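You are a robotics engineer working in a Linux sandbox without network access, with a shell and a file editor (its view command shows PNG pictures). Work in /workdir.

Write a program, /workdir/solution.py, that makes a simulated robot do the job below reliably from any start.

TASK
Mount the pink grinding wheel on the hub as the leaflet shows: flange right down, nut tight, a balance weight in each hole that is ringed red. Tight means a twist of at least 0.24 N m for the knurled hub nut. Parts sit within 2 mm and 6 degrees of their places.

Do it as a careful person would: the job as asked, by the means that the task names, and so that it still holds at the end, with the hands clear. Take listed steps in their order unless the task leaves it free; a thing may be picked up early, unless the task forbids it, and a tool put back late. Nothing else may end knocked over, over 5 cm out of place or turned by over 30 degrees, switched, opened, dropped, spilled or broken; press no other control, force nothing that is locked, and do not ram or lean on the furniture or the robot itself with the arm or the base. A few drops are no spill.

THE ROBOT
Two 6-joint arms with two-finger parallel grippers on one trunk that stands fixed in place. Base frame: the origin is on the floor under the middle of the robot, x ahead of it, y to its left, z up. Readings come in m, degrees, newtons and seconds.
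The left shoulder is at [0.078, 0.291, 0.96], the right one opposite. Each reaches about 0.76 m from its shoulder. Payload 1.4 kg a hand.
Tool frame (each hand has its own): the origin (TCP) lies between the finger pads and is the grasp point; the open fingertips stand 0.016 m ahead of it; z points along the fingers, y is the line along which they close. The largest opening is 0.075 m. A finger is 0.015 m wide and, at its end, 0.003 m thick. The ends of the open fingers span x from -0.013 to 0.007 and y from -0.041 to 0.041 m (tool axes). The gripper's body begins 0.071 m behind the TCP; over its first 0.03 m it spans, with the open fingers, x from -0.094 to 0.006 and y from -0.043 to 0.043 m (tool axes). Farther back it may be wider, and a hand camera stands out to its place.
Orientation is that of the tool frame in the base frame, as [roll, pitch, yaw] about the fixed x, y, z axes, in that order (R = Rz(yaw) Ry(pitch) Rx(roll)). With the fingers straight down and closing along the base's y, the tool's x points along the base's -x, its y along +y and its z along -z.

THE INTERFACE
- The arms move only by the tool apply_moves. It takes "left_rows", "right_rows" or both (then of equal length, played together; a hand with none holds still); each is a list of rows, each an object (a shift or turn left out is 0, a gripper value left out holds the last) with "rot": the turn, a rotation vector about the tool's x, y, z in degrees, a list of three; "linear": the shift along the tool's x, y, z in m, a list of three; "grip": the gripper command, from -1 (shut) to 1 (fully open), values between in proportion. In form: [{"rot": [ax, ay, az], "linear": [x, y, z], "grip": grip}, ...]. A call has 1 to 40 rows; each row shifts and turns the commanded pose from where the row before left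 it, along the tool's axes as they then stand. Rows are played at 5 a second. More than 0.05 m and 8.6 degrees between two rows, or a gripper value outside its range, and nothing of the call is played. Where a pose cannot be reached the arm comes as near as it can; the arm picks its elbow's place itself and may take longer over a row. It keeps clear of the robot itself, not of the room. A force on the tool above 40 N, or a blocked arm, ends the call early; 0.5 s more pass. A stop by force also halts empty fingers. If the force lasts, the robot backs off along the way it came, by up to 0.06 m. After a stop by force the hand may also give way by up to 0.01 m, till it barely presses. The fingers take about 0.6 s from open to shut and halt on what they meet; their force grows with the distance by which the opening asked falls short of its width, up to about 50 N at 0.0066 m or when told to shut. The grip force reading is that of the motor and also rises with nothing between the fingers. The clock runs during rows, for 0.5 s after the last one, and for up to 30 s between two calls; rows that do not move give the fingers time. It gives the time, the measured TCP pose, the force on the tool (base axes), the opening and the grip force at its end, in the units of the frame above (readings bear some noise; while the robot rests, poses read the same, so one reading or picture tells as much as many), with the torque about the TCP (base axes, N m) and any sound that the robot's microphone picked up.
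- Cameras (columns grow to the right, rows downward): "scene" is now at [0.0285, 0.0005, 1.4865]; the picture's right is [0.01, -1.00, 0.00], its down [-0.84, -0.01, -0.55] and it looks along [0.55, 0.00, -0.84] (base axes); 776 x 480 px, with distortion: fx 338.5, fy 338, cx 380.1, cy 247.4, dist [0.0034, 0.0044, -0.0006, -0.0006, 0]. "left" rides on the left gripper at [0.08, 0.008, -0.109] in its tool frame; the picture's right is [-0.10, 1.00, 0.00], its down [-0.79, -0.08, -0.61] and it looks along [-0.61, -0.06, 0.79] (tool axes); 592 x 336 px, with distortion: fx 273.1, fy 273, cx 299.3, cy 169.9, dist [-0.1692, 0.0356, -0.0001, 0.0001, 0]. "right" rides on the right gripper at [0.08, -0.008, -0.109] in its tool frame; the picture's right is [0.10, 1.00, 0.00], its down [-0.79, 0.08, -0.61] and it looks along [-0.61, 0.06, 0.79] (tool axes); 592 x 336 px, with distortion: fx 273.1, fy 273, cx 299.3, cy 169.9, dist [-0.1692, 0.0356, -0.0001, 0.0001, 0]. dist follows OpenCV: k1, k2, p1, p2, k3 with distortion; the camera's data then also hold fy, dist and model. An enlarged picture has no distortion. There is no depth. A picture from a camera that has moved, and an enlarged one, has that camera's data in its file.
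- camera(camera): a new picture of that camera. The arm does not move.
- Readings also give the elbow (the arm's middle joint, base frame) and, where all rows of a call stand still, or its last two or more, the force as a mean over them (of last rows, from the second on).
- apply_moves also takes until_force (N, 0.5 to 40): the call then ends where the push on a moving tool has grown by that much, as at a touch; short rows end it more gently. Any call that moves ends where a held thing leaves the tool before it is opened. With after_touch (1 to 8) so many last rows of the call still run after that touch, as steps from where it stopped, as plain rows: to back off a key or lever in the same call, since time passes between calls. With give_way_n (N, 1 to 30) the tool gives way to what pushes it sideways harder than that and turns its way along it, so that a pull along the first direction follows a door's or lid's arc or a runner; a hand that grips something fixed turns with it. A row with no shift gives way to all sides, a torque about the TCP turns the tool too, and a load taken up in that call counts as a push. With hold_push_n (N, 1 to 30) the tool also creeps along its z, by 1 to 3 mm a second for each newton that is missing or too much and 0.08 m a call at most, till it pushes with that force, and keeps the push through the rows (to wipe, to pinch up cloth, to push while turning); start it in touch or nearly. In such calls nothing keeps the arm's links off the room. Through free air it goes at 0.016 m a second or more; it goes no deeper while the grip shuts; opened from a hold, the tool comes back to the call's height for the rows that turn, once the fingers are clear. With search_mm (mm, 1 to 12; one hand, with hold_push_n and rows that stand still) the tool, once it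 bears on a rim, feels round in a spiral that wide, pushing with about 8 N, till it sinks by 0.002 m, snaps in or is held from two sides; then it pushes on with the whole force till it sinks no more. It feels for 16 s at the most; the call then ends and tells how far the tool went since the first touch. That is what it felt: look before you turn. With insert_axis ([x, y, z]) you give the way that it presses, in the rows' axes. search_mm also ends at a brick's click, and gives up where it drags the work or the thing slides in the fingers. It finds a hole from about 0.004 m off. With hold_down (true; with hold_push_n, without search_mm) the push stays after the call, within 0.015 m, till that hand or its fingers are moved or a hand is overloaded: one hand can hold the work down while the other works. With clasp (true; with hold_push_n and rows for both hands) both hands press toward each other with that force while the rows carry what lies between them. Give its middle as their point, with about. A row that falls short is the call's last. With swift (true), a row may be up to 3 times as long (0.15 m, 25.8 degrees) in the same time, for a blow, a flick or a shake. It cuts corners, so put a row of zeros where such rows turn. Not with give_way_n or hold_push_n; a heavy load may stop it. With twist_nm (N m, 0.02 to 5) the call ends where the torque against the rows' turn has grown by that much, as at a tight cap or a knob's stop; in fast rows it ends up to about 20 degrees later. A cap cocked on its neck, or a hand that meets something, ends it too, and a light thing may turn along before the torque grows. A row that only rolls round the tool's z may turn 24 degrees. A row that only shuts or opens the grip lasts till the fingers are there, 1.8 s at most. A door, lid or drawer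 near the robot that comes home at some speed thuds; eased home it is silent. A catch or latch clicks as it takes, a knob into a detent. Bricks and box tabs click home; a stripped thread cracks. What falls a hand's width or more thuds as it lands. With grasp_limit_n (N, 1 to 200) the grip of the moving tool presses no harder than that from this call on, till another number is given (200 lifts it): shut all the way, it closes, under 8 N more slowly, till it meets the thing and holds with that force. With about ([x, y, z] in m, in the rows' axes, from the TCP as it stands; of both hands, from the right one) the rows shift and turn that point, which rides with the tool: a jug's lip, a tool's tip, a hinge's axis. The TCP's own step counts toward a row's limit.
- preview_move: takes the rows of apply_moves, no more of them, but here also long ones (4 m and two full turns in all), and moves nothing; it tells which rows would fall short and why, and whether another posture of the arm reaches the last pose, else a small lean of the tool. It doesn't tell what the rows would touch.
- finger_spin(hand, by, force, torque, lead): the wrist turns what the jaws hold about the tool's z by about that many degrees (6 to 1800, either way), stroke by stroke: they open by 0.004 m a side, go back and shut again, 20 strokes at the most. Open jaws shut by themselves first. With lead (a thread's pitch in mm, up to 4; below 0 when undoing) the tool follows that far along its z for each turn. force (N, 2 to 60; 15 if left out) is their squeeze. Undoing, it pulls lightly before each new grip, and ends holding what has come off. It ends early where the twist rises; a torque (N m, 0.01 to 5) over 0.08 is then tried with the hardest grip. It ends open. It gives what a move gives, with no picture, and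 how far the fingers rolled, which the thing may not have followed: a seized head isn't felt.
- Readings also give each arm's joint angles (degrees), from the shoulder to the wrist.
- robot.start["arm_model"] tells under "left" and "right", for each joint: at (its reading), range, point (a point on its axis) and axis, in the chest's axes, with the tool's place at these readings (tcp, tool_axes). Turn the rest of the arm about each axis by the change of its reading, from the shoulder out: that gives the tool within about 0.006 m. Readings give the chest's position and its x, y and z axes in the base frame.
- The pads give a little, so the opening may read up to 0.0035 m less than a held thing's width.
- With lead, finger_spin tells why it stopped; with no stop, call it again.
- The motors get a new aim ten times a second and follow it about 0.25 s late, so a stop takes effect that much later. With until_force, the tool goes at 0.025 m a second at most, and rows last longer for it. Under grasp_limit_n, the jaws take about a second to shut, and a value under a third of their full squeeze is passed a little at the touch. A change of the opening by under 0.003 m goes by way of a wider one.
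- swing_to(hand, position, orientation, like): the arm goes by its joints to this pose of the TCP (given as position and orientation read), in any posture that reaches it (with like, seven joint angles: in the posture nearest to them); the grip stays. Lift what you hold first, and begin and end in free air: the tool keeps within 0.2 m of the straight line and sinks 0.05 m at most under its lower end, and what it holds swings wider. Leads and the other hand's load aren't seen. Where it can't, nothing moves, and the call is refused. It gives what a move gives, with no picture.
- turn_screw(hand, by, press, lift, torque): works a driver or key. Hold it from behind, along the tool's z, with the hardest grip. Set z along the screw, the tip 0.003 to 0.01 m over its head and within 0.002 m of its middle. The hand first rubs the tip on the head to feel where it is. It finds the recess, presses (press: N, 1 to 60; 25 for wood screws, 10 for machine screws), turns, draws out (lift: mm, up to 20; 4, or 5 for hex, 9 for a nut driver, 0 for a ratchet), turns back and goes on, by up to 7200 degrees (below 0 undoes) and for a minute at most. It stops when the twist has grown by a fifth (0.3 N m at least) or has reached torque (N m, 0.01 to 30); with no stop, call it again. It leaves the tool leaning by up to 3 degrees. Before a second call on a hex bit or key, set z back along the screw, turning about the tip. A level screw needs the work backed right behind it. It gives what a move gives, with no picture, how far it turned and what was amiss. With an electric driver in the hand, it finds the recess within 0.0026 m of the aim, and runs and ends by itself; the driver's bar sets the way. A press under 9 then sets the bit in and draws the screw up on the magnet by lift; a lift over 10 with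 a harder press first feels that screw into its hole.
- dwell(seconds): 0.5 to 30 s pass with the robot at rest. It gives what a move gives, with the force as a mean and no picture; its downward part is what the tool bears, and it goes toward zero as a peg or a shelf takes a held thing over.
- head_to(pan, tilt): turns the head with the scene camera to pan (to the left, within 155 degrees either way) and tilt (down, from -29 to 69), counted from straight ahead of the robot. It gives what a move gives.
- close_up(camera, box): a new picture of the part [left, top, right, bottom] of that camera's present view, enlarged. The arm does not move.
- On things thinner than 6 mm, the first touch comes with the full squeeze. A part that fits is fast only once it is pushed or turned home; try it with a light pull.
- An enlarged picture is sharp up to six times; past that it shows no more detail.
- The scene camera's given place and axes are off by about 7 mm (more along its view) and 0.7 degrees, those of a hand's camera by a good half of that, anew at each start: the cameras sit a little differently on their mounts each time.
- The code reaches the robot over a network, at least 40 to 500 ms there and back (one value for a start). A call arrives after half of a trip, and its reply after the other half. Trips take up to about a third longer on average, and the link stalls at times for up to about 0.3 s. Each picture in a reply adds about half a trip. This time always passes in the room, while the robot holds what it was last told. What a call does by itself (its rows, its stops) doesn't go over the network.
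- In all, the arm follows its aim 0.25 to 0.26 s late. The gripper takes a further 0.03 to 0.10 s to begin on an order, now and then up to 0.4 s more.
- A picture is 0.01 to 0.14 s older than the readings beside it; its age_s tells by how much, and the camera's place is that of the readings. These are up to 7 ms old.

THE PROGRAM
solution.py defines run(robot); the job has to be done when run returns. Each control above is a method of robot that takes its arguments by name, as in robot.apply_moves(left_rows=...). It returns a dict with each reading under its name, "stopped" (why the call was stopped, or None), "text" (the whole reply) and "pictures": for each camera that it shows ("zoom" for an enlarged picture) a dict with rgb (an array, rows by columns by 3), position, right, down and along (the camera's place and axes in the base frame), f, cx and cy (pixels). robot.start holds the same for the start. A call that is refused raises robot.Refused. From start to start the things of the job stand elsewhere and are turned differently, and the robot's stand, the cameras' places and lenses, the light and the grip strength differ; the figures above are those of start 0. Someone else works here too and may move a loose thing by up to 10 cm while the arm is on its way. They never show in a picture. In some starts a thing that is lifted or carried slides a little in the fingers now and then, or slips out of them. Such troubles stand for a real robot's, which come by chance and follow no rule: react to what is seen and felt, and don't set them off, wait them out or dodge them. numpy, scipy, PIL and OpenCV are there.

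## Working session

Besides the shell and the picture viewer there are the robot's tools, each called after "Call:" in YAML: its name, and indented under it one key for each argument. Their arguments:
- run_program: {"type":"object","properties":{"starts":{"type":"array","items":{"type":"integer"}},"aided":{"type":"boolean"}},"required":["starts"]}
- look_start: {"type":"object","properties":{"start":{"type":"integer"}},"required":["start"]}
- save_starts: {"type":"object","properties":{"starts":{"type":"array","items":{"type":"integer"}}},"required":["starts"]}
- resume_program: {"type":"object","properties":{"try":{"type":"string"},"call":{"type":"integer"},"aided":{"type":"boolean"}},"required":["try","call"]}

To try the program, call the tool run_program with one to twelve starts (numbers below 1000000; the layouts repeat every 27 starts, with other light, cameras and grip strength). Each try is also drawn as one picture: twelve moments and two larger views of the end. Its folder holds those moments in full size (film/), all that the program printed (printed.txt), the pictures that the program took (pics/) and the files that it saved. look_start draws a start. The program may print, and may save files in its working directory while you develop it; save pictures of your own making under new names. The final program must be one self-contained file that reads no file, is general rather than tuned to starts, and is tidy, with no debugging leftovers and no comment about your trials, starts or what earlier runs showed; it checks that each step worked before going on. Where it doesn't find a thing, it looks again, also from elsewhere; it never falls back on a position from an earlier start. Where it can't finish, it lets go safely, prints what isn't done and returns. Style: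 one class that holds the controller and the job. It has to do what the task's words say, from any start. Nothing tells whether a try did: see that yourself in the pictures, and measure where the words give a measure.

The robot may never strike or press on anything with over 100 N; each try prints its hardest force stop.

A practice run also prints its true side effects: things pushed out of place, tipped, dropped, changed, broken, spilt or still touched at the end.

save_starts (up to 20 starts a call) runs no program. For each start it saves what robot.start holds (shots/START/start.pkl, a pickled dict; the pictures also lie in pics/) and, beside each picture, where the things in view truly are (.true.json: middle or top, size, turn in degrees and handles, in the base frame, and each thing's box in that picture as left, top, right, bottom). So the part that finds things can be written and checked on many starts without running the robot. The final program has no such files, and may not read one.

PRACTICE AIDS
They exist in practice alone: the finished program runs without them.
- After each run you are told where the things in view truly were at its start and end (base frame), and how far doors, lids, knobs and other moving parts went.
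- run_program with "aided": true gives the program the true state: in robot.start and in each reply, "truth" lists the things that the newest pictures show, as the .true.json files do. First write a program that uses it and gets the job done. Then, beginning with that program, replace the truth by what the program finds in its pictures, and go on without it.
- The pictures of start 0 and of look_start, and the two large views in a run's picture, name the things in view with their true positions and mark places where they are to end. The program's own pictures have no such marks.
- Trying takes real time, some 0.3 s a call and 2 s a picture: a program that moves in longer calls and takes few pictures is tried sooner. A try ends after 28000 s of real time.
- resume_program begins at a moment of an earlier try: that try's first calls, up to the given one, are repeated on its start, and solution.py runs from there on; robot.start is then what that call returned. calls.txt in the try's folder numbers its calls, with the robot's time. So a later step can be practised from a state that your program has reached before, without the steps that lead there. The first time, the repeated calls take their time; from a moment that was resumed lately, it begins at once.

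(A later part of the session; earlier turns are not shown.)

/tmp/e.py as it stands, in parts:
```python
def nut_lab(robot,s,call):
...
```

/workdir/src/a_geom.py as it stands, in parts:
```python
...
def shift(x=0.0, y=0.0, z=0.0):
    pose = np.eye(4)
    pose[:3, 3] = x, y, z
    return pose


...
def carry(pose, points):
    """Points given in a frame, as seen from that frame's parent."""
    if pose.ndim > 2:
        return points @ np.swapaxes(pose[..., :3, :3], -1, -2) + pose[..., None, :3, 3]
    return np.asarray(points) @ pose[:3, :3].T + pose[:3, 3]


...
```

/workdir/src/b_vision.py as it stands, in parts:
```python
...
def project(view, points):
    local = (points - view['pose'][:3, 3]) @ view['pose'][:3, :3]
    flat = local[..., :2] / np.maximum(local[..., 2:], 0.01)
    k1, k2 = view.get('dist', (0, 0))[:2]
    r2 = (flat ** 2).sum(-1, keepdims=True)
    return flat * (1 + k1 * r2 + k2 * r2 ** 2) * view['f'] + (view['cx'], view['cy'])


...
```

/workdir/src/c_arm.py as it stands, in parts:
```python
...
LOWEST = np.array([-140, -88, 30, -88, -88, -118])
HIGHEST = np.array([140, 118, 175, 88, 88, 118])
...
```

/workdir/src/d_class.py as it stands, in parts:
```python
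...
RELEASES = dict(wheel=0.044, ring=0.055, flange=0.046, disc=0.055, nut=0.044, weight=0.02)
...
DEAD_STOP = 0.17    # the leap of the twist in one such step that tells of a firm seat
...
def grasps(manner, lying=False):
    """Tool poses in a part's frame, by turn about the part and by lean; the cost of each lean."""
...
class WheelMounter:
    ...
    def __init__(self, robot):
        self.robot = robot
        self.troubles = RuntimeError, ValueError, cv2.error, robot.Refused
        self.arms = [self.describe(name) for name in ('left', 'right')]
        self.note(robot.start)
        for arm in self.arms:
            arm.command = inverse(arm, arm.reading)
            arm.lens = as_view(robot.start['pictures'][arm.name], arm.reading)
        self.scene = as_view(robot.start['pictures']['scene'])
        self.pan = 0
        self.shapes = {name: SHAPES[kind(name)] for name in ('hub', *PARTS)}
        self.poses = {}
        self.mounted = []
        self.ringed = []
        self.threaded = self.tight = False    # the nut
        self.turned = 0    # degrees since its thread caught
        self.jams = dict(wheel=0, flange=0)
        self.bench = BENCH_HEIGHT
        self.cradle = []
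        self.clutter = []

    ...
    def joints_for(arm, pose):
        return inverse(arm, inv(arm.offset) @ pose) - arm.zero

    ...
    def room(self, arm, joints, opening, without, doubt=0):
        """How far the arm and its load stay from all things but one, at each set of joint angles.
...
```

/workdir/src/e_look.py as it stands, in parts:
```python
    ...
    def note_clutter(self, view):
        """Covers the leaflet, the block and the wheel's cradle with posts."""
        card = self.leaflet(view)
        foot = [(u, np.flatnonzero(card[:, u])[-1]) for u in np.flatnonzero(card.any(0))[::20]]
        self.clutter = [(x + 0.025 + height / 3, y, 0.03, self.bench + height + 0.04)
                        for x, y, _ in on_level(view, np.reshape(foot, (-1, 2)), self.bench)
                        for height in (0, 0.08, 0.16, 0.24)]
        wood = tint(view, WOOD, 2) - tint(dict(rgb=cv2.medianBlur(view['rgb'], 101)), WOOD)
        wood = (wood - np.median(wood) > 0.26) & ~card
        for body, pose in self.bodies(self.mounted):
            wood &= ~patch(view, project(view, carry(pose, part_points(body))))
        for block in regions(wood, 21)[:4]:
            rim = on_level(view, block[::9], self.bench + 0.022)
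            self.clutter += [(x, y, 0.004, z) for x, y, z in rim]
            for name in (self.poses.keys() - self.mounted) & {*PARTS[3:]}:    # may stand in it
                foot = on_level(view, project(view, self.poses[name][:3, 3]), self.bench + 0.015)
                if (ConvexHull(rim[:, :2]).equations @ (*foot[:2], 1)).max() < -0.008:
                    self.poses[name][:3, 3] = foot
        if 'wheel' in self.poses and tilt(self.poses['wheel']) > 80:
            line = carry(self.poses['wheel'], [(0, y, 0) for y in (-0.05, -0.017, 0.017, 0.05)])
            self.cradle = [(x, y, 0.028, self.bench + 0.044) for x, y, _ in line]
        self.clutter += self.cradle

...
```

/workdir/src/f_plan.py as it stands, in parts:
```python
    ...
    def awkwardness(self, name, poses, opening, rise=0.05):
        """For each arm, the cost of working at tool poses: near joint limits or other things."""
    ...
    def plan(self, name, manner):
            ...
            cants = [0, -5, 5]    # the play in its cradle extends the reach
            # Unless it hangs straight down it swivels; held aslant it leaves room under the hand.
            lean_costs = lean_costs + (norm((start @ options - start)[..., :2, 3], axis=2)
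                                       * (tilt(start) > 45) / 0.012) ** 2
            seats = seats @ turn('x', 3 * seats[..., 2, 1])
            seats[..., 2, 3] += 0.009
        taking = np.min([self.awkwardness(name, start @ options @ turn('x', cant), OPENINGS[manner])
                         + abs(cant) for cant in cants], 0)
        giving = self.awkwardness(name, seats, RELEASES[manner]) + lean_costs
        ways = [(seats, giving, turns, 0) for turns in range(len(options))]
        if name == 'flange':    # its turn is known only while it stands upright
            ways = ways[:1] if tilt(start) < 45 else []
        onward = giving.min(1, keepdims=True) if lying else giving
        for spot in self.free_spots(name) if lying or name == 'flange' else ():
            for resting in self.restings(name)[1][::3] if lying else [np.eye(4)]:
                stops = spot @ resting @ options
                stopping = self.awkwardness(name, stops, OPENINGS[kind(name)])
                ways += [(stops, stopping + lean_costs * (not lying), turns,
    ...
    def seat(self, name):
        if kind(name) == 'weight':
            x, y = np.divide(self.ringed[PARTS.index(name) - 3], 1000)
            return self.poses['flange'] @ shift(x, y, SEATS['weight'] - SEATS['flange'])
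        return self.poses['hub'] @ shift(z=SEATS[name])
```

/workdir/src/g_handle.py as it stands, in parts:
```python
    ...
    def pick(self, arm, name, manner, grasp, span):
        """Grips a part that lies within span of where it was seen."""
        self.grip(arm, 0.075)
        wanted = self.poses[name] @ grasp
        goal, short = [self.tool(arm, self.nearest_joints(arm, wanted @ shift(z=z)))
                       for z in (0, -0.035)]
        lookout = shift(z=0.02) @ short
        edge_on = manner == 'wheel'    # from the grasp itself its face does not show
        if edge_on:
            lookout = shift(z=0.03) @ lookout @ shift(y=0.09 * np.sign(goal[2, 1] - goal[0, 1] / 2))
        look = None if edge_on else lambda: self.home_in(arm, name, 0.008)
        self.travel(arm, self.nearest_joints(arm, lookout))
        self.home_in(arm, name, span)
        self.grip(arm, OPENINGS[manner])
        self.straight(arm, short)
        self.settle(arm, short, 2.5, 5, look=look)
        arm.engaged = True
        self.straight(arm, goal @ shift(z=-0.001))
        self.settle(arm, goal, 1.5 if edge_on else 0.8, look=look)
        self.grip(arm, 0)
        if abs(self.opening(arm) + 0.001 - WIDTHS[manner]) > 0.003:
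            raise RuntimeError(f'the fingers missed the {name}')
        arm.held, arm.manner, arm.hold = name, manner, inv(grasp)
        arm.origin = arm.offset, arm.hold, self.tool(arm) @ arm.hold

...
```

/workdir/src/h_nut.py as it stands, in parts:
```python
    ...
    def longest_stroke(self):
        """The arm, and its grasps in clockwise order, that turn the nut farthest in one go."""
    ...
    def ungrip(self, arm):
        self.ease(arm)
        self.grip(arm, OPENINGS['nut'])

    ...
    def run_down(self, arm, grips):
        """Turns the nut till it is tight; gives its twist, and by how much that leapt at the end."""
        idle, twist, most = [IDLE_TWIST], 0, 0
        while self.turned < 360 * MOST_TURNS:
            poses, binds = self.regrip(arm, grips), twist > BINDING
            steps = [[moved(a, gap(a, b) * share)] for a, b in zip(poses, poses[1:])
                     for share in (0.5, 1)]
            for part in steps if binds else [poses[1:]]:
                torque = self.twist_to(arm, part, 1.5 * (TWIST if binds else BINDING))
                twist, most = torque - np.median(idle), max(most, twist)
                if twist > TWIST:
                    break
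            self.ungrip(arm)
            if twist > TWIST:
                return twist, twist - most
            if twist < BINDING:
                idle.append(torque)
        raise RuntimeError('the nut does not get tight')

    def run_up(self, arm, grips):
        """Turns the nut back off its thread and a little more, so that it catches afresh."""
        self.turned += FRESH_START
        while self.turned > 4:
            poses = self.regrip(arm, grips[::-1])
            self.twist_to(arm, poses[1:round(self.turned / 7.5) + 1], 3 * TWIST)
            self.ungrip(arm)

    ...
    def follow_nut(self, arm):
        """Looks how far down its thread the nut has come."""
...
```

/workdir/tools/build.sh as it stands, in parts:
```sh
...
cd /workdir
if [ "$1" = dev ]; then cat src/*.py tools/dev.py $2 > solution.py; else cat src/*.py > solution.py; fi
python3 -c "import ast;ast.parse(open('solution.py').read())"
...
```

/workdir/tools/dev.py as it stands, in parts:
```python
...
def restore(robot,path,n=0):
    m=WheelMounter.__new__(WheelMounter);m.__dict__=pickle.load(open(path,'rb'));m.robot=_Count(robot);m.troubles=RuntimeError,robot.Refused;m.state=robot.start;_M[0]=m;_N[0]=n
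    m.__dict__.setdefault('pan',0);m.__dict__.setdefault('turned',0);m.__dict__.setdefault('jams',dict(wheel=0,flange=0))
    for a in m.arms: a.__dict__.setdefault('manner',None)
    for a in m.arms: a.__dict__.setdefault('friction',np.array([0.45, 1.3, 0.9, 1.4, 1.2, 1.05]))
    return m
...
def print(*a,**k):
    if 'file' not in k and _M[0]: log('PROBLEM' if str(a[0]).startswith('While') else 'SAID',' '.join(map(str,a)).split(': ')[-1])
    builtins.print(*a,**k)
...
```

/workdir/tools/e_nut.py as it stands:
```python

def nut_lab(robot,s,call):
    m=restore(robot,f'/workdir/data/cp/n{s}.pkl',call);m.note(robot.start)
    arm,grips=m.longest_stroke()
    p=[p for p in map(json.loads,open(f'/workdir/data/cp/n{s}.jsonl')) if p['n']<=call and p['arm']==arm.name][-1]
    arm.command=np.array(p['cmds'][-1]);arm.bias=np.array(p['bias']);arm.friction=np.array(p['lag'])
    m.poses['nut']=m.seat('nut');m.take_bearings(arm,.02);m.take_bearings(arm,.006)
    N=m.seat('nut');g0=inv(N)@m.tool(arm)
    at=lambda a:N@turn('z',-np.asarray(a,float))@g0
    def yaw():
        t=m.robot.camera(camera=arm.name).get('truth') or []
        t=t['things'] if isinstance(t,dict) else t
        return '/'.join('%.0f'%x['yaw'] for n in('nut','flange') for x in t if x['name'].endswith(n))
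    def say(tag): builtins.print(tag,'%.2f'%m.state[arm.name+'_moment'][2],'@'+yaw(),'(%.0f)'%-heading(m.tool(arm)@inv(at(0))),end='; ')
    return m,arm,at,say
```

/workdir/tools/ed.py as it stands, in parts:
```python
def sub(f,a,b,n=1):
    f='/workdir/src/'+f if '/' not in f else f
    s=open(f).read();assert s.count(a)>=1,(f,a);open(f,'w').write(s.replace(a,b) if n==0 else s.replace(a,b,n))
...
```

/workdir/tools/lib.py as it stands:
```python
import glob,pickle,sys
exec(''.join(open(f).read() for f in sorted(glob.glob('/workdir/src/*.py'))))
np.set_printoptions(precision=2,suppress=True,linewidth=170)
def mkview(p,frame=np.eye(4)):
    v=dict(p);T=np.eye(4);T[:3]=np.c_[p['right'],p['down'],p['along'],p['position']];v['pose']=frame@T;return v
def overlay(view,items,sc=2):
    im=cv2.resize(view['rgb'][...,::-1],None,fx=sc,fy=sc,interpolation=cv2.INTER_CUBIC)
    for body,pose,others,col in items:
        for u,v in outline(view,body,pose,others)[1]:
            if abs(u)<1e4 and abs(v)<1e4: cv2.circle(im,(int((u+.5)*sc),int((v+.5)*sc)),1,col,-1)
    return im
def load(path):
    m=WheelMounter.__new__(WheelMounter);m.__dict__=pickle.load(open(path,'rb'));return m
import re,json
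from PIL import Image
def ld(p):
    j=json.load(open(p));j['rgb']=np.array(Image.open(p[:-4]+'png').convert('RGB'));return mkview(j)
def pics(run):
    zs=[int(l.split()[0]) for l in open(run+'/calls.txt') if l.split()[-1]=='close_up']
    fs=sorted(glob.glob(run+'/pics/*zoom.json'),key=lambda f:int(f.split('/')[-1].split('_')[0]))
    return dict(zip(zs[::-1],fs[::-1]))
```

```bash
cd /workdir && cat > /tmp/t.py <<'E'
exec(open('tools/lib.py').read())
m=load('data/cp/s196_197.pkl')
print(m.poses['nut'][:3,3],m.poses['hub'][:3,3],m.arms[0].base,m.arms[1].base,LOWEST,HIGHEST)
print(np.array(m.cradle).round(3))
print(np.array([c for c in m.clutter if c[2]<0.01 and c[1]>0 and c[1]<.35]).round(3)[::2].T)
o,lc=grasps('nut')
for op in (0.048,0.04):
  c=m.awkwardness('nut',m.poses['nut']@o,op)
  for k in np.argsort(c.ravel())[:14]:
    a,i,j=np.unravel_index(k,c.shape);P=m.poses['nut']@o[i,j];arm=m.arms[a]
    st=np.array([P,P@shift(z=-.035),shift(z=.05)@P]);q=m.joints_for(arm,st)
    print(op,a,i*7.5,-50+5*j,round(c[a,i,j]),q[0].round(),(m.room(arm,q,op,'nut',.15)*1000).round(1),P[:3,2],P[:3,1])
E
python3 /tmp/t.py; grep -n "def finger_sections" -B2 -A16 src/c_arm.py; grep -n "SHAPES" -A22 src/b_vision.py | head -50
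```

```text
[0.5  0.12 0.74] [0.5  0.04 0.74] [0.06 0.3  0.96] [ 0.06 -0.3   0.96] [-140  -88   30  -88  -88 -118] [140 118 175  88  88 118]
[[0.51 0.18 0.03 0.79]
 [0.49 0.21 0.03 0.79]
 [0.48 0.24 0.03 0.79]
 [0.46 0.28 0.03 0.79]]
[]
0.048 0 240.0 45 106 [ -9.  73.  44.  80.  44. 117.] [-4.3 -2.5 -0.8] [-0.38 -0.62 -0.69] [ 0.86 -0.52 -0.01]
0.048 0 240.0 40 215 [-11.  69.  51.  73.  40. 113.] [-6.7  0.6 -0.7] [-0.35 -0.56 -0.75] [ 0.86 -0.52 -0.01]
0.048 0 292.5 35 231 [-14.  44. 100.  12.  31.  46.] [-6.9  0.8  2.8] [ 0.19 -0.55 -0.81] [ 0.93  0.37 -0.03]
0.048 0 75.0 -10 512 [-12.  57.  73.  48.  13. -88.] [-8.5  8.1  6. ] [-0.07 -0.18 -0.98] [-0.96  0.28  0.02]
0.048 0 52.5 -5 526 [-14.  62.  62.  55.   7. -68.] [-8.5  0.9 -2.7] [-0.08 -0.08 -0.99] [-0.78  0.62  0.01]
0.048 0 60.0 -5 537 [-14.  60.  66.  53.   8. -75.] [-8.6  4.1  0.3] [-0.07 -0.09 -0.99] [-0.86  0.52  0.01]
0.048 0 285.0 30 626 [-15.  47.  92.  23.  29.  54.] [-8.9  5.7  5. ] [ 0.1  -0.5  -0.86] [ 0.97  0.24 -0.02]
0.048 0 292.5 30 637 [-15.  45.  95.  18.  26.  46.] [-8.9  3.4  1.6] [ 0.16 -0.48 -0.86] [ 0.93  0.37 -0.03]
0.048 0 300.0 35 754 [-14.  42. 103.   6.  27.  37.] [-9.2 -2.  -0.9] [ 0.26 -0.52 -0.82] [ 0.87  0.48 -0.03]
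0.048 0 60.0 75 758 [ -40.   76.   55.   76.  -69. -124.] [-64.9 -55.7 -24.4] [ 0.49  0.82 -0.28] [-0.86  0.52  0.01]
0.048 0 285.0 90 765 [   1.   73.  111. -100.   78.   -7.] [-110.3 -110.7  -60.3] [ 0.24 -0.97  0.01] [ 0.97  0.24 -0.02]
0.048 0 307.5 40 813 [-14.  40. 111.  -7.  27.  29.] [-9.4 -4.8 -2.9] [ 0.37 -0.53 -0.77] [ 0.8   0.59 -0.03]
0.048 0 22.5 90 818 [ -40.   69.  121. -101.  -60.   -6.] [-105.  -104.1  -55. ] [ 0.93  0.37 -0.03] [-0.37  0.93 -0.01]
0.048 0 270.0 25 819 [-16.  51.  81.  38.  27.  70.] [-9.4  8.7  8. ] [-0.03 -0.44 -0.9 ] [ 1.   -0.02 -0.02]
0.04 0 240.0 45 93 [ -9.  73.  44.  80.  44. 117.] [-3.9 -2.6  0.3] [-0.38 -0.62 -0.69] [ 0.86 -0.52 -0.01]
0.04 0 240.0 40 181 [-11.  69.  51.  73.  40. 113.] [-6.3  0.6  0.3] [-0.35 -0.56 -0.75] [ 0.86 -0.52 -0.01]
0.04 0 292.5 35 208 [-14.  44. 100.  12.  31.  46.] [-6.7  1.4  3. ] [ 0.19 -0.55 -0.81] [ 0.93  0.37 -0.03]
0.04 0 307.5 40 438 [-14.  40. 111.  -7.  27.  29.] [-8.2 -1.8 -1.4] [ 0.37 -0.53 -0.77] [ 0.8   0.59 -0.03]
0.04 0 52.5 -5 526 [-14.  62.  62.  55.   7. -68.] [-8.5  2.4 -1.1] [-0.08 -0.08 -0.99] [-0.78  0.62  0.01]
0.04 0 60.0 -5 537 [-14.  60.  66.  53.   8. -75.] [-8.6  4.6  1.4] [-0.07 -0.09 -0.99] [-0.86  0.52  0.01]
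0.04 0 300.0 35 554 [-14.  42. 103.   6.  27.  37.] [-8.6 -0.2 -0.1] [ 0.26 -0.52 -0.82] [ 0.87  0.48 -0.03]
0.04 0 285.0 30 562 [-15.  47.  92.  23.  29.  54.] [-8.7  5.7  4.8] [ 0.1  -0.5  -0.86] [ 0.97  0.24 -0.02]
0.04 0 292.5 30 595 [-15.  45.  95.  18.  26.  46.] [-8.8  4.   1.8] [ 0.16 -0.48 -0.86] [ 0.93  0.37 -0.03]
0.04 0 240.0 35 648 [-13.  65.  57.  68.  36. 109.] [-8.9  2.7 -0.8] [-0.31 -0.5  -0.8 ] [ 0.86 -0.52 -0.01]
0.04 0 60.0 75 758 [ -40.   76.   55.   76.  -69. -124.] [-64.9 -55.  -24.4] [ 0.49  0.82 -0.28] [-0.86  0.52  0.01]
0.04 0 285.0 90 765 [   1.   73.  111. -100.   78.   -7.] [-110.3 -110.7  -60.3] [ 0.24 -0.97  0.01] [ 0.97  0.24 -0.02]
0.04 0 22.5 90 818 [ -40.   69.  121. -101.  -60.   -6.] [-105.  -104.1  -55. ] [ 0.93  0.37 -0.03] [-0.37  0.93 -0.01]
0.04 0 202.5 5 821 [-23.  52.  79.  49.   7. 133.] [-25.4 -12.4 -10.7] [-0.1  -0.05 -0.99] [ 0.37 -0.93  0.01]
67-
68-
69:def finger_sections(opening):
70-    """Corners of cuts across both fingers, from tip to root, in the tool frame."""
71-    return np.array([[[(x, side * (opening * 500 + t), z) for x in (slant, 5) for t in (0, thick)]
72-                      for z, slant, thick in FINGER_CUTS] for side in (-1, 1)]) / 1000
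73-
74-
75-def hand_pieces(opening):
76-    """Convex pieces of the fingers, then the gripper's body, the wrist and the camera."""
77-    boxes = [((-94, -44, 6), (-45, 0, 45), (-71, -105)),
78-             ((-80, -44, -8), (-38, 38), (-135, -170, -205))]
79-    camera = [(x, y, z) for x, z in ((103, -124), (90, -104), (45, -115), (45, -135), (85, -138))
80-              for y in (-21, 21)]
81-    return ([np.vstack(cuts) for finger in finger_sections(opening)
82-             for cuts in zip(finger, finger[1:])]
83-            + [np.stack(np.meshgrid(*box), -1).reshape(-1, 3) / 1000 for box in boxes]
84-            + [np.array(camera) / 1000])
85-
```

```bash
cd /workdir; python3 - <<'E'
import json,glob
for f in glob.glob('shots/0/pics/*scene*.true.json')+glob.glob('shots/0/*scene*.true.json'):
    t=json.load(open(f));t=t['things'] if isinstance(t,dict) else t
    for x in t: print(x)
E
cat > /tmp/t.py <<'E'
exec(open('tools/lib.py').read())
m=load('data/cp/s196_197.pkl');w=load('runs/089_start196/cp0015_wheel.pkl').poses['wheel']
P=pics('runs/089_start196');print(list(P)[:10],[k for k in P if 188<k<198])
k=[k for k in P if 188<k<198][0]
v=ld(P[k]);v['pose']=m.scene['pose']
im=cv2.resize(v['rgb'][...,::-1],None,fx=4,fy=4,interpolation=cv2.INTER_CUBIC)
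a=w[:3,2].copy();a[2]=0;a/=norm(a);b=np.cross([0,0,1],a);c=np.r_[w[:2,3],m.bench]
for (L,W,H,col) in((.06,.02,.044,(0,255,0)),(.06,.035,.012,(255,0,255))):
    pts=project(v,np.array([c+s*L*b+t*W*a+(0,0,H) for s,t in((1,1),(1,-1),(-1,-1),(-1,1))]))
    cv2.polylines(im,[np.int32((pts+.5)*4)],True,col,1)
u,vv=np.int32(project(v,c)*4);cv2.imwrite('/tmp/a.png',im[max(vv-350,0):vv+250,max(u-400,0):u+500])
E
python3 /tmp/t.py
```

```text
{'name': 'pink grinding wheel', 'centre': [0.454, 0.209, 0.814], 'size': [0.124, 0.124, 0.016], 'yaw': -65.0, 'tilt': 90, 'foot_top_z': [0.752, 0.876], 'box': [268, 234, 323, 271]}
{'name': 'wheel flange', 'centre': [0.591, -0.06, 0.751], 'size': [0.076, 0.076, 0.022], 'yaw': 71.0, 'tilt': 0, 'foot_top_z': [0.74, 0.762], 'box': [393, 214, 421, 238]}
{'name': 'balance weight', 'centre': [0.373, -0.084, 0.751], 'size': [0.012, 0.012, 0.023], 'yaw': -16.0, 'tilt': 0, 'foot_top_z': [0.74, 0.763], 'box': [417, 294, 422, 300]}
{'name': 'balance weight', 'centre': [0.503, -0.178, 0.751], 'size': [0.012, 0.012, 0.023], 'yaw': -109.0, 'tilt': 0, 'foot_top_z': [0.74, 0.763]}
{'name': 'knurled hub nut', 'centre': [0.41, 0.051, 0.748], 'size': [0.031, 0.031, 0.016], 'yaw': -154.0, 'tilt': 0, 'foot_top_z': [0.74, 0.756], 'box': [357, 277, 370, 290]}
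{'name': 'small beech block', 'centre': [0.442, -0.16, 0.751], 'size': [0.09, 0.044, 0.022], 'yaw': -90.0, 'tilt': 0, 'foot_top_z': [0.74, 0.762], 'box': [430, 263, 469, 283]}
{'name': 'wheel cradle', 'centre': [0.454, 0.209, 0.762], 'size': [0.13, 0.08, 0.044], 'yaw': -65.0, 'tilt': 0, 'foot_top_z': [0.74, 0.784], 'box': [272, 251, 331, 292]}
[301, 300, 299, 298, 297, 296, 290, 287, 286, 285] [197, 196, 195, 194, 193, 192]
```

View /tmp/a.png

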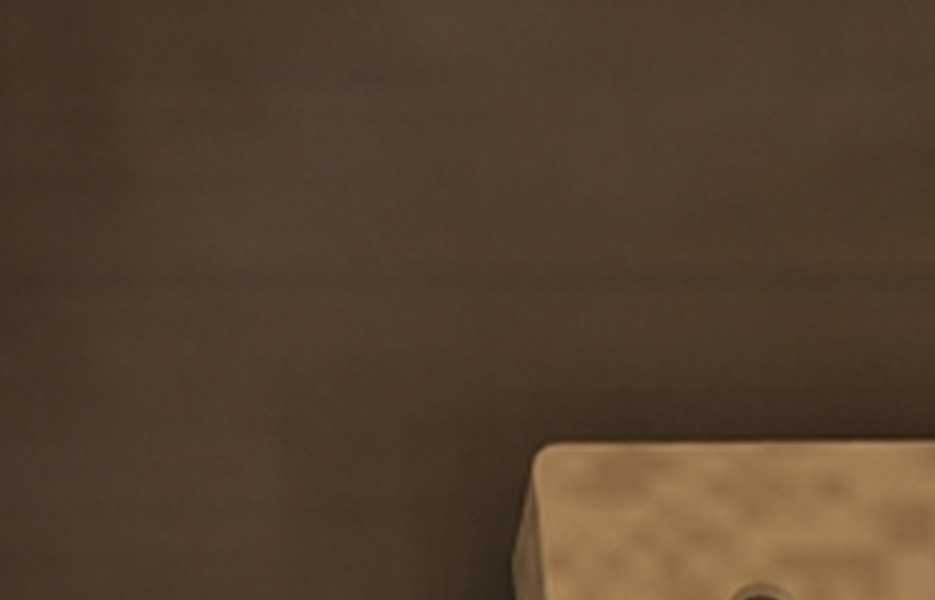

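```bash
cd /workdir && sed -i 's/^k=.*/k=195/; s/(.06,.02,.044/(.065,.02,.044/; s/(.06,.035,.012/(.065,.04,.012/; s/max(vv-350,0):vv+250,max(u-400,0):u+500/max(vv-700,0):vv+450,max(u-800,0):u+900/' /tmp/t.py && python3 /tmp/t.py
```

```text
[301, 300, 299, 298, 297, 296, 290, 287, 286, 285] [197, 196, 195, 194, 193, 192]
```

View /tmp/a.png

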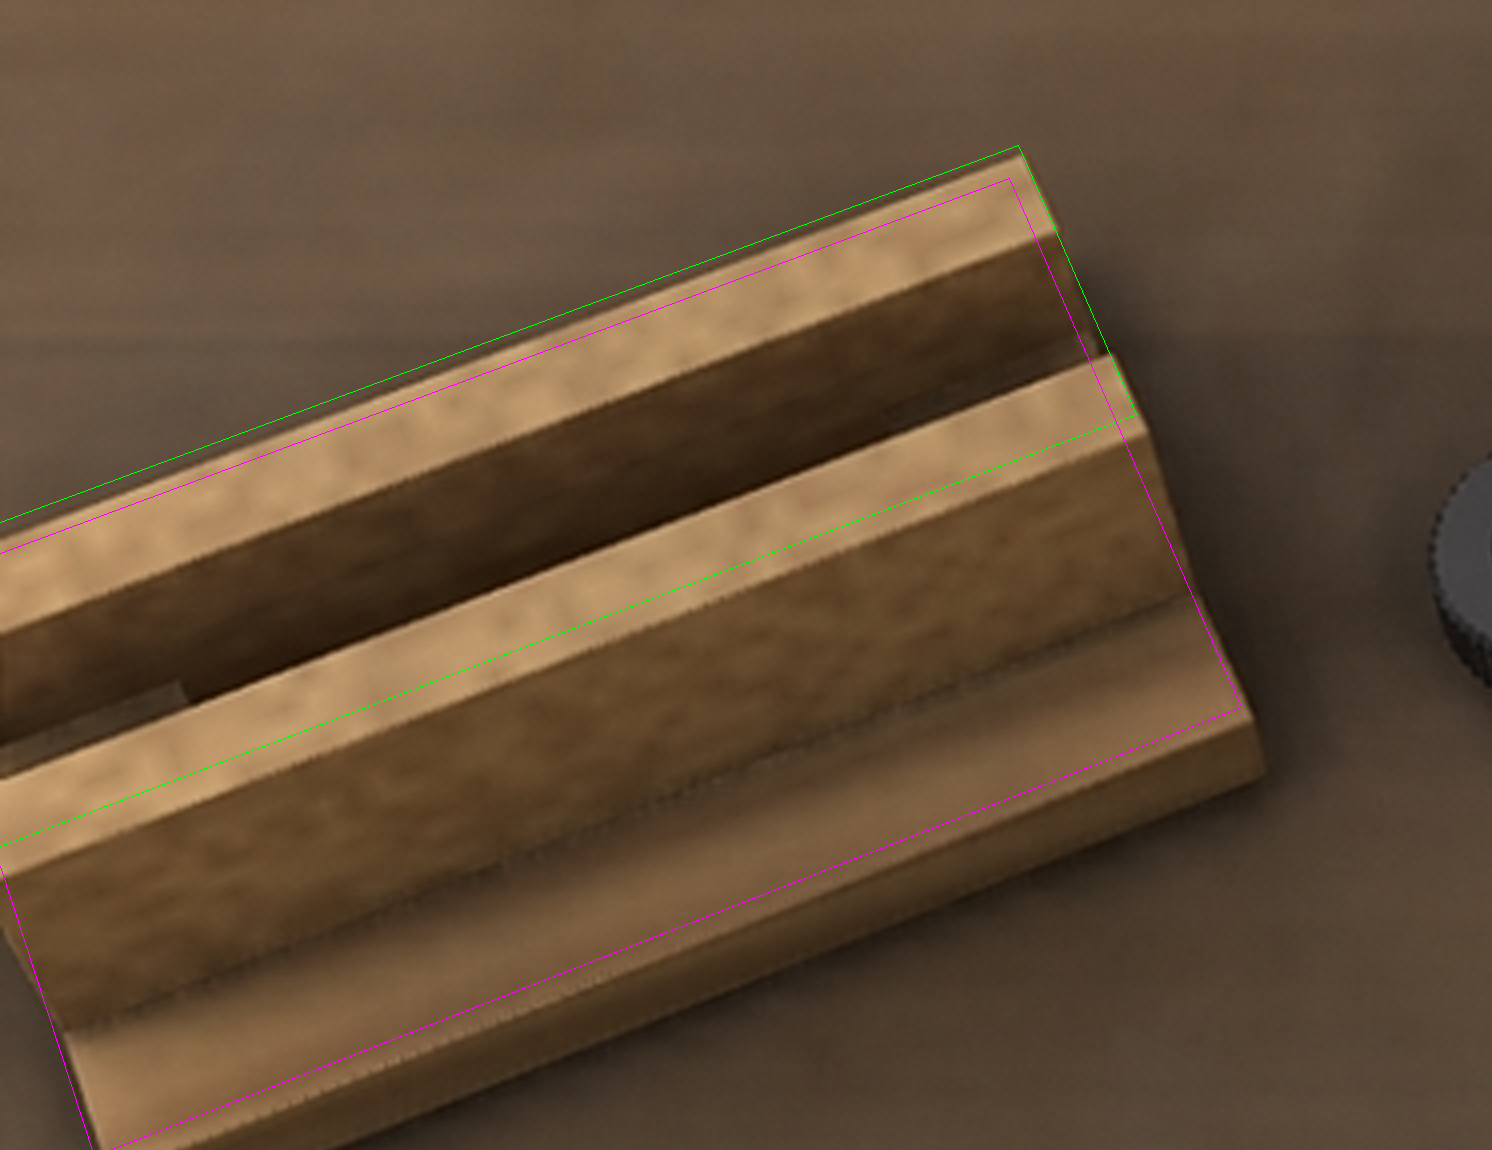

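```bash
cd /workdir && cat > /tmp/p.py <<'E'
exec(open('tools/ed.py').read())
sub('src/e_look.py',"""            line = carry(self.poses['wheel'], [(0, y, 0) for y in (-0.05, -0.017, 0.017, 0.05)])
            self.cradle = [(x, y, 0.028, self.bench + 0.044) for x, y, _ in line]
""","""            self.cradle = [(*carry(self.poses['wheel'], (0, y, z))[:2], 0.016, self.bench + top)
                           for y in np.linspace(-0.052, 0.052, 7)
                           for side, top in ((0.008, 0.044), (0.026, 0.012)) for z in (-side, side)]
""")
E
cat tools/ed.py; python3 /tmp/p.py; cat > /tmp/t.py <<'E'
exec(open('tools/lib.py').read())
import time
m=load('data/cp/s196_197.pkl');w=load('runs/089_start196/cp0015_wheel.pkl').poses['wheel'];print(w)
o,lc=grasps('nut');op=.048
t=time.time();c=m.awkwardness('nut',m.poses['nut']@o,op);print(time.time()-t)
m.clutter=m.clutter[:-4]+[(*carry(w, (0, y, z))[:2], 0.016, m.bench + top)
                           for y in np.linspace(-0.052, 0.052, 7)
                           for side, top in ((0.008, 0.044), (0.026, 0.012)) for z in (-side, side)]
t=time.time();c=m.awkwardness('nut',m.poses['nut']@o,op);print(time.time()-t)
for k in np.argsort(c.ravel())[:14]:
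    a,i,j=np.unravel_index(k,c.shape);P=m.poses['nut']@o[i,j];arm=m.arms[a]
    st=np.array([P,P@shift(z=-.035),shift(z=.05)@P]);q=m.joints_for(arm,st)
    print(op,a,i*7.5,-50+5*j,round(c[a,i,j]),q[0].round(),(m.room(arm,q,op,'nut',.15)*1000).round(1),P[:3,2],P[:3,1])
E
python3 /tmp/t.py;  grep -n "def clearance" -A16 src/c_arm.py
```

```text
def sub(f,a,b,n=1):
    f='/workdir/src/'+f if '/' not in f else f
    s=open(f).read();assert s.count(a)>=1,(f,a);open(f,'w').write(s.replace(a,b) if n==0 else s.replace(a,b,n))
def between(f,a,b,new):
    f='/workdir/src/'+f if '/' not in f else f
    s=open(f).read();i=s.index(a);j=s.index(b,i) if b else len(s);open(f,'w').write(s[:i]+new+s[j:])
[[-0.   -0.43  0.9   0.48]
 [-0.    0.9   0.43  0.23]
 [-1.    0.   -0.    0.81]
 [ 0.    0.    0.    1.  ]]
0.1510615348815918
0.1606132984161377
0.048 0 307.5 45 83 [-13.  39. 116. -15.  30.  28.] [-4.8 -2.6 -2.9] [ 0.4  -0.58 -0.71] [ 0.8   0.59 -0.03]
0.048 0 240.0 45 106 [ -9.  73.  44.  80.  44. 117.] [-4.3 -2.5 -0.8] [-0.38 -0.62 -0.69] [ 0.86 -0.52 -0.01]
0.048 0 240.0 40 215 [-11.  69.  51.  73.  40. 113.] [-6.7  0.9 -0.7] [-0.35 -0.56 -0.75] [ 0.86 -0.52 -0.01]
0.048 0 292.5 35 231 [-14.  44. 100.  12.  31.  46.] [-6.9  4.3  2.8] [ 0.19 -0.55 -0.81] [ 0.93  0.37 -0.03]
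0.048 0 247.5 50 311 [ -8.  70.  52.  73.  50. 111.] [-7.4 -3.8  2.6] [-0.32 -0.71 -0.62] [ 0.92 -0.4  -0.01]
0.048 0 285.0 35 324 [-13.  46.  95.  18.  33.  55.] [-7.6  4.9  6.2] [ 0.12 -0.57 -0.81] [ 0.97  0.24 -0.02]
0.048 0 247.5 45 330 [ -9.  66.  58.  67.  46. 107.] [-7.6 -2.9  2.5] [-0.3  -0.66 -0.69] [ 0.92 -0.4  -0.01]
0.048 0 247.5 40 372 [-11.  63.  62.  63.  42. 104.] [-7.8  0.7  2.6] [-0.27 -0.6  -0.75] [ 0.92 -0.4  -0.01]
0.048 0 247.5 35 447 [-12.  61.  65.  59.  37. 101.] [-8.2  5.   1.9] [-0.25 -0.54 -0.81] [ 0.92 -0.4  -0.01]
0.048 0 277.5 30 452 [-14.  48.  88.  29.  31.  63.] [-8.2  5.5  8.3] [ 0.04 -0.51 -0.86] [ 0.99  0.11 -0.02]
0.048 0 75.0 -10 512 [-12.  57.  73.  48.  13. -88.] [-8.5  8.1  6. ] [-0.07 -0.18 -0.98] [-0.96  0.28  0.02]
0.048 0 52.5 -5 526 [-14.  62.  62.  55.   7. -68.] [-8.5  0.9 -2.7] [-0.08 -0.08 -0.99] [-0.78  0.62  0.01]
0.048 0 60.0 -5 537 [-14.  60.  66.  53.   8. -75.] [-8.6  4.1  0.3] [-0.07 -0.09 -0.99] [-0.86  0.52  0.01]
0.048 0 285.0 30 626 [-15.  47.  92.  23.  29.  54.] [-8.9  6.9  5. ] [ 0.1  -0.5  -0.86] [ 0.97  0.24 -0.02]
116:def clearance(points, posts, slack=0):
117-    """Least distance from each set of points to the posts; below zero inside one."""
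118-    least = np.full(points.shape[:-2], 0.05)
119-    low, high = points.reshape(-1, 3).min(0) - 0.1, points.reshape(-1, 3).max(0) + 0.1
120-    xs, ys, zs = np.moveaxis(points, -1, 0).astype(np.float32, order='C')
121-    for x, y, radius, top in np.float32(posts):
122-        if low[0] - radius < x < high[0] + radius and low[2] < top:
123-            aside = np.sqrt((xs - x) ** 2 + (ys - y) ** 2) - radius
124-            least = np.minimum(least, (np.maximum(aside, zs - top) - np.float32(slack)).min(-1))
125-    return least
126-
```

```bash
cd /workdir && cat > /tmp/p.py <<'E'
exec(open('tools/ed.py').read())
sub('h_nut.py','"""Turns the nut till it is tight; gives its twist, and by how much that leapt at the end."""','"""Turns the nut till it is tight; gives its twist, and how much that leapt at the end."""')
sub('h_nut.py',"""        raise RuntimeError('the nut does not get tight')""","""        self.turned = 0
        raise RuntimeError('the nut does not get tight')""")
sub('d_class.py',"""        self.jams = dict""","""        self.missed = []    # tool poses at which a grip has failed
        self.jams = dict""")
sub('f_plan.py',"""        giving = self.awkwardness(name, seats, RELEASES[manner]) + lean_costs
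""","""        for tool in self.missed:    # another side may show the part better
            taking *= 1 + (norm((start @ options - tool) * (1, 1, 1, 30), axis=(2, 3)) < 0.7)
        giving = self.awkwardness(name, seats, RELEASES[manner]) + lean_costs
""")
sub('g_handle.py',"""        wanted = self.poses[name] @ grasp
""","""        wanted = self.poses[name] @ grasp
        self.missed.append(wanted)
""")
sub('g_handle.py',"""        arm.held, arm.manner, arm.hold = name, manner, inv(grasp)
""","""        self.missed.clear()
        arm.held, arm.manner, arm.hold = name, manner, inv(grasp)
""")
sub('tools/dev.py',"m.__dict__.setdefault('pan',0);","m.__dict__.setdefault('pan',0);m.__dict__.setdefault('missed',[]);")
E
python3 /tmp/p.py; awk 'length>100' src/*; cat tools/e_nut.py > /tmp/e.py; cat >> /tmp/e.py <<'E'
def run(robot):
    m,arm,at,say=nut_lab(robot,202,323)
    _,grips=m.longest_stroke();arm.engaged=True;m.turned=2092
    def h(tag): m.follow_nut(arm);say('\n%s h%.1f t%.0f n%d'%(tag,(m.poses['nut']-m.seat('nut'))[2,3]*1000,m.turned,_N[0]))
    u=m.ungrip
    def un(a): u(a);h('  st')
    m.ungrip=un
    h('start');m.ungrip(arm)
    for k in range(3):
        r=m.run_down(arm,grips);h('down %.2f %.2f'%r)
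        if r[1]>DEAD_STOP or k==2: break
        m.run_up(arm,grips);h('up')
E
tools/build.sh dev /tmp/e.py
```

```text
smoke ok
```

Call:
resume_program:
  try: "086_start202"
  call: 323
  aided: true

```text
start 202: the program ran to its end; ended at 2032 s after 816 calls; force stops 0; side effects: none; picture: runs/090_start202/film.png
truly, at the start (base frame, m): pink grinding wheel middle [0.416, 0.332, 0.814], turned -117.0 degrees; wheel flange middle [0.554, -0.006, 0.751], turned -45.0 degrees; balance weight middle [0.299, 0.0, 0.751], turned 98.0 degrees; balance weight middle [0.327, -0.109, 0.751], turned -15.0 degrees; knurled hub nut middle [0.302, 0.065, 0.748], turned -109.0 degrees; small beech block middle [0.392, -0.06, 0.751], turned -90.0 degrees; wheel cradle middle [0.416, 0.332, 0.762], turned -117.0 degrees
truly, at the end (base frame, m): pink grinding wheel middle [0.452, 0.15, 0.81], turned 127.0 degrees; wheel flange middle [0.452, 0.15, 0.829], turned -92.0 degrees; balance weight middle [0.299, 0.0, 0.751], turned 98.0 degrees; balance weight middle [0.327, -0.109, 0.751], turned -15.0 degrees; knurled hub nut middle [0.452, 0.15, 0.848], turned -56.0 degrees; wheel cradle middle [0.416, 0.332, 0.762], turned -117.0 degrees; small beech block middle [0.392, -0.06, 0.751], turned -90.0 degrees; leaflet middle [0.786, 0.21, 0.873], turned -92.0 degrees

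start h0.8 t2092 n327 -0.03 @-33/-91 (0); 
  st h0.6 t2092 n332 -0.03 @-33/-91 (-0); 
  st h-0.3 t2181 n349 0.00 @-120/-91 (96); 
  st h-0.0 t2217 n372 -0.02 @-155/-91 (43); 
down 0.68 0.09 h0.0 t2217 n375 -0.02 @-155/-91 (43); 
  st h0.6 t2025 n388 0.04 @59/-91 (8); 
  st h1.5 t1808 n401 0.02 @-84/-91 (8); 
  st h2.4 t1591 n414 -0.02 @134/-91 (7); 
  st h3.4 t1373 n427 0.02 @-8/-91 (8); 
  st h4.3 t1156 n443 0.05 @-150/-91 (8); 
  st h5.2 t938 n471 0.05 @67/-91 (8); 
  st h6.1 t721 n529 0.04 @-76/-91 (8); 
  st h7.0 t505 n575 0.07 @141/-91 (8); 
  st h8.0 t288 n600 0.03 @-2/-91 (8); 
  st h8.9 t71 n637 0.02 @-145/-91 (8); 
  st h8.6 t3 n653 0.04 @-78/-91 (157); 
up h8.7 t3 n656 0.04 @-78/-91 (157); 
  st h8.0 t221 n669 0.02 @62/-91 (-135); 
  st h7.1 t439 n679 0.00 @-157/-91 (-135); 
  st h7.5 t657 n692 0.00 @-15/-91 (-133); 
  st h5.2 t875 n705 0.00 @127/-91 (-135); 
  st h4.4 t1094 n718 0.01 @-93/-91 (-134); 
  st h3.4 t1312 n731 -0.04 @48/-91 (-134); 
  st h2.5 t1530 n744 -0.02 @-170/-91 (-135); 
  st h1.6 t1748 n757 -0.02 @-28/-91 (-135); 
  st h0.7 t1967 n770 0.01 @113/-91 (-134); 
  st h-0.2 t2181 n784 -0.04 @-101/-91 (-138); 
  st h-0.2 t2234 n829 0.01 @-141/-92 (59); 
down 0.64 0.05 h-0.3 t2234 n832 0.01 @-141/-92 (59); 
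  st h0.7 t2041 n842 -0.01 @77/-92 (7); 
  st h1.5 t1823 n852 0.00 @-64/-92 (7); 
  st h2.5 t1606 n865 0.00 @152/-92 (8); 
  st h3.4 t1387 n882 0.00 @10/-92 (7); 
  st h4.3 t1169 n895 0.03 @-131/-92 (7); 
  st h5.3 t951 n917 0.01 @87/-92 (7); 
  st h6.2 t733 n936 0.06 @-56/-92 (7); 
  st h7.1 t516 n952 -0.01 @162/-92 (8); 
  st h8.0 t298 n968 0.00 @20/-92 (7); 
  st h9.0 t80 n981 0.00 @-122/-92 (7); 
  st h9.1 t-3 n994 -0.03 @-39/-92 (141); 
up h9.1 t-3 n997 -0.03 @-39/-92 (141); 
  st h8.0 t215 n1013 0.00 @102/-92 (-134); 
  st h7.1 t433 n1026 0.02 @-115/-92 (-135); 
  st h6.2 t651 n1039 0.01 @26/-92 (-134); 
  st h5.2 t869 n1049 0.02 @169/-92 (-135); 
  st h4.3 t1087 n1059 0.03 @-49/-92 (-135); 
  st h3.5 t1305 n1069 0.04 @94/-92 (-135); 
  st h2.5 t1523 n1079 0.03 @-126/-92 (-135); 
  st h1.6 t1742 n1092 0.01 @18/-92 (-134); 
  st h0.7 t1961 n1105 0.02 @159/-92 (-134); 
  st h-0.2 t2176 n1116 0.04 @-56/-92 (-138); 
  st h-0.0 t2177 n1135 0.01 @-56/-92 (7); 
down 0.69 0.47 h-0.0 t2177 n1138 0.01 @-56/-92 (7);
```

```bash
cd /workdir; grep "TWIST\|RUNDOWN\|TEXT" runs/090_start202/log.txt | cut -c1-150 | awk '/TWIST 29|TWIST 3[0-9]/{n++; if(n%4) next} {print}' | head -120; grep "settle" runs/090_start202/log.txt | awk '{printf "%s ",$4}'
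```

```text
[344 t590.8] TEXT apply_moves ['stopped in row 14 (left hand): the torque grew by the amount asked; the commanded pose is now the measured one']
[358 t613.6]   TWIST 1 0.29 Mz 0.29 turned 2183 nut h 0.1
[359 t615.3]   TWIST 1 0.38 Mz 0.38 turned 2186 nut h 0.1
[360 t616.9]   TWIST 1 0.42 Mz 0.42 turned 2189 nut h 0.1
[361 t618.5]   TWIST 1 0.46 Mz 0.46 turned 2193 nut h 0.1
[362 t620.1]   TWIST 1 0.53 Mz 0.53 turned 2196 nut h 0.1
[363 t621.7]   TWIST 1 0.6 Mz 0.6 turned 2200 nut h 0.1
[364 t623.3]   TWIST 1 0.61 Mz 0.61 turned 2203 nut h 0.1
[365 t624.9]   TWIST 1 0.64 Mz 0.64 turned 2206 nut h 0.1
[366 t626.5]   TWIST 1 0.66 Mz 0.66 turned 2210 nut h 0.1
[367 t628.1]   TWIST 1 0.74 Mz 0.74 turned 2213 nut h 0.1
[368 t629.6]   TWIST 1 0.83 Mz 0.83 turned 2217 nut h 0.1
[373 t632.6] RUNDOWN 0.68 0.09 2217
[410 t707.7]   TWIST 29 -0.09 Mz -0.09 turned 1591 nut h 1.4
[525 t875.9]   TWIST 29 -0.13 Mz -0.13 turned 721 nut h 5.0
[649 t1045.0]   TWIST 9 -0.07 Mz -0.07 turned 3 nut h 8.7
[665 t1074.8]   TWIST 29 0.15 Mz 0.15 turned 221 nut h 9.3
[714 t1190.9]   TWIST 29 0.1 Mz 0.1 turned 1094 nut h 5.4
[766 t1311.6]   TWIST 29 0.11 Mz 0.11 turned 1967 nut h 1.7
[779 t1328.8] TEXT apply_moves ['stopped in row 34 (left hand): the torque grew by the amount asked; the commanded pose is now the measured one']
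[811 t1381.9]   TWIST 1 0.22 Mz 0.22 turned 2185 nut h -0.0
[812 t1383.6]   TWIST 1 0.24 Mz 0.24 turned 2188 nut h -0.0
[813 t1385.2]   TWIST 1 0.28 Mz 0.28 turned 2192 nut h -0.0
[814 t1386.8]   TWIST 1 0.34 Mz 0.34 turned 2195 nut h -0.0
[815 t1388.5]   TWIST 1 0.37 Mz 0.37 turned 2199 nut h -0.0
[816 t1390.1]   TWIST 1 0.4 Mz 0.4 turned 2202 nut h -0.0
[817 t1391.7]   TWIST 1 0.48 Mz 0.48 turned 2206 nut h -0.0
[818 t1393.3]   TWIST 1 0.5 Mz 0.5 turned 2209 nut h -0.0
[819 t1394.9]   TWIST 1 0.58 Mz 0.58 turned 2212 nut h -0.0
[820 t1396.4]   TWIST 1 0.64 Mz 0.64 turned 2216 nut h -0.0
[821 t1398.0]   TWIST 1 0.3 Mz 0.3 turned 2221 nut h -0.0
[822 t1399.6]   TWIST 1 0.45 Mz 0.45 turned 2224 nut h -0.0
[823 t1401.2]   TWIST 1 0.63 Mz 0.63 turned 2227 nut h -0.0
[824 t1402.8]   TWIST 1 0.69 Mz 0.69 turned 2231 nut h -0.0
[825 t1404.4]   TWIST 1 0.74 Mz 0.74 turned 2234 nut h -0.0
[830 t1407.4] RUNDOWN 0.64 0.05 2234
[861 t1475.8]   TWIST 29 -0.12 Mz -0.12 turned 1606 nut h 1.4
[932 t1600.5]   TWIST 29 -0.15 Mz -0.15 turned 733 nut h 5.1
[990 t1706.5]   TWIST 11 -0.14 Mz -0.14 turned -3 nut h 8.8
[1009 t1740.2]   TWIST 29 0.12 Mz 0.12 turned 215 nut h 8.9
[1055 t1855.3]   TWIST 29 0.08 Mz 0.08 turned 1087 nut h 5.4
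[1101 t1970.3]   TWIST 29 0.12 Mz 0.12 turned 1961 nut h 1.7
[1111 t1985.5] TEXT apply_moves ['stopped in row 35 (left hand): the torque grew by the amount asked; the commanded pose is now the measured one']
[1131 t2026.2]   TWIST 1 0.81 Mz 0.81 turned 2177 nut h -0.0
[1136 t2029.2] RUNDOWN 0.69 0.47 2177
8 5 5 5 5 5 8 20 50 38 17 29 8 5 2 5 5 5 5 5 5 5 5 23 2 2 5 9 5 14 11 8 8 5 5 8 5 5 2 2 2 2 5 5 2 11 
```

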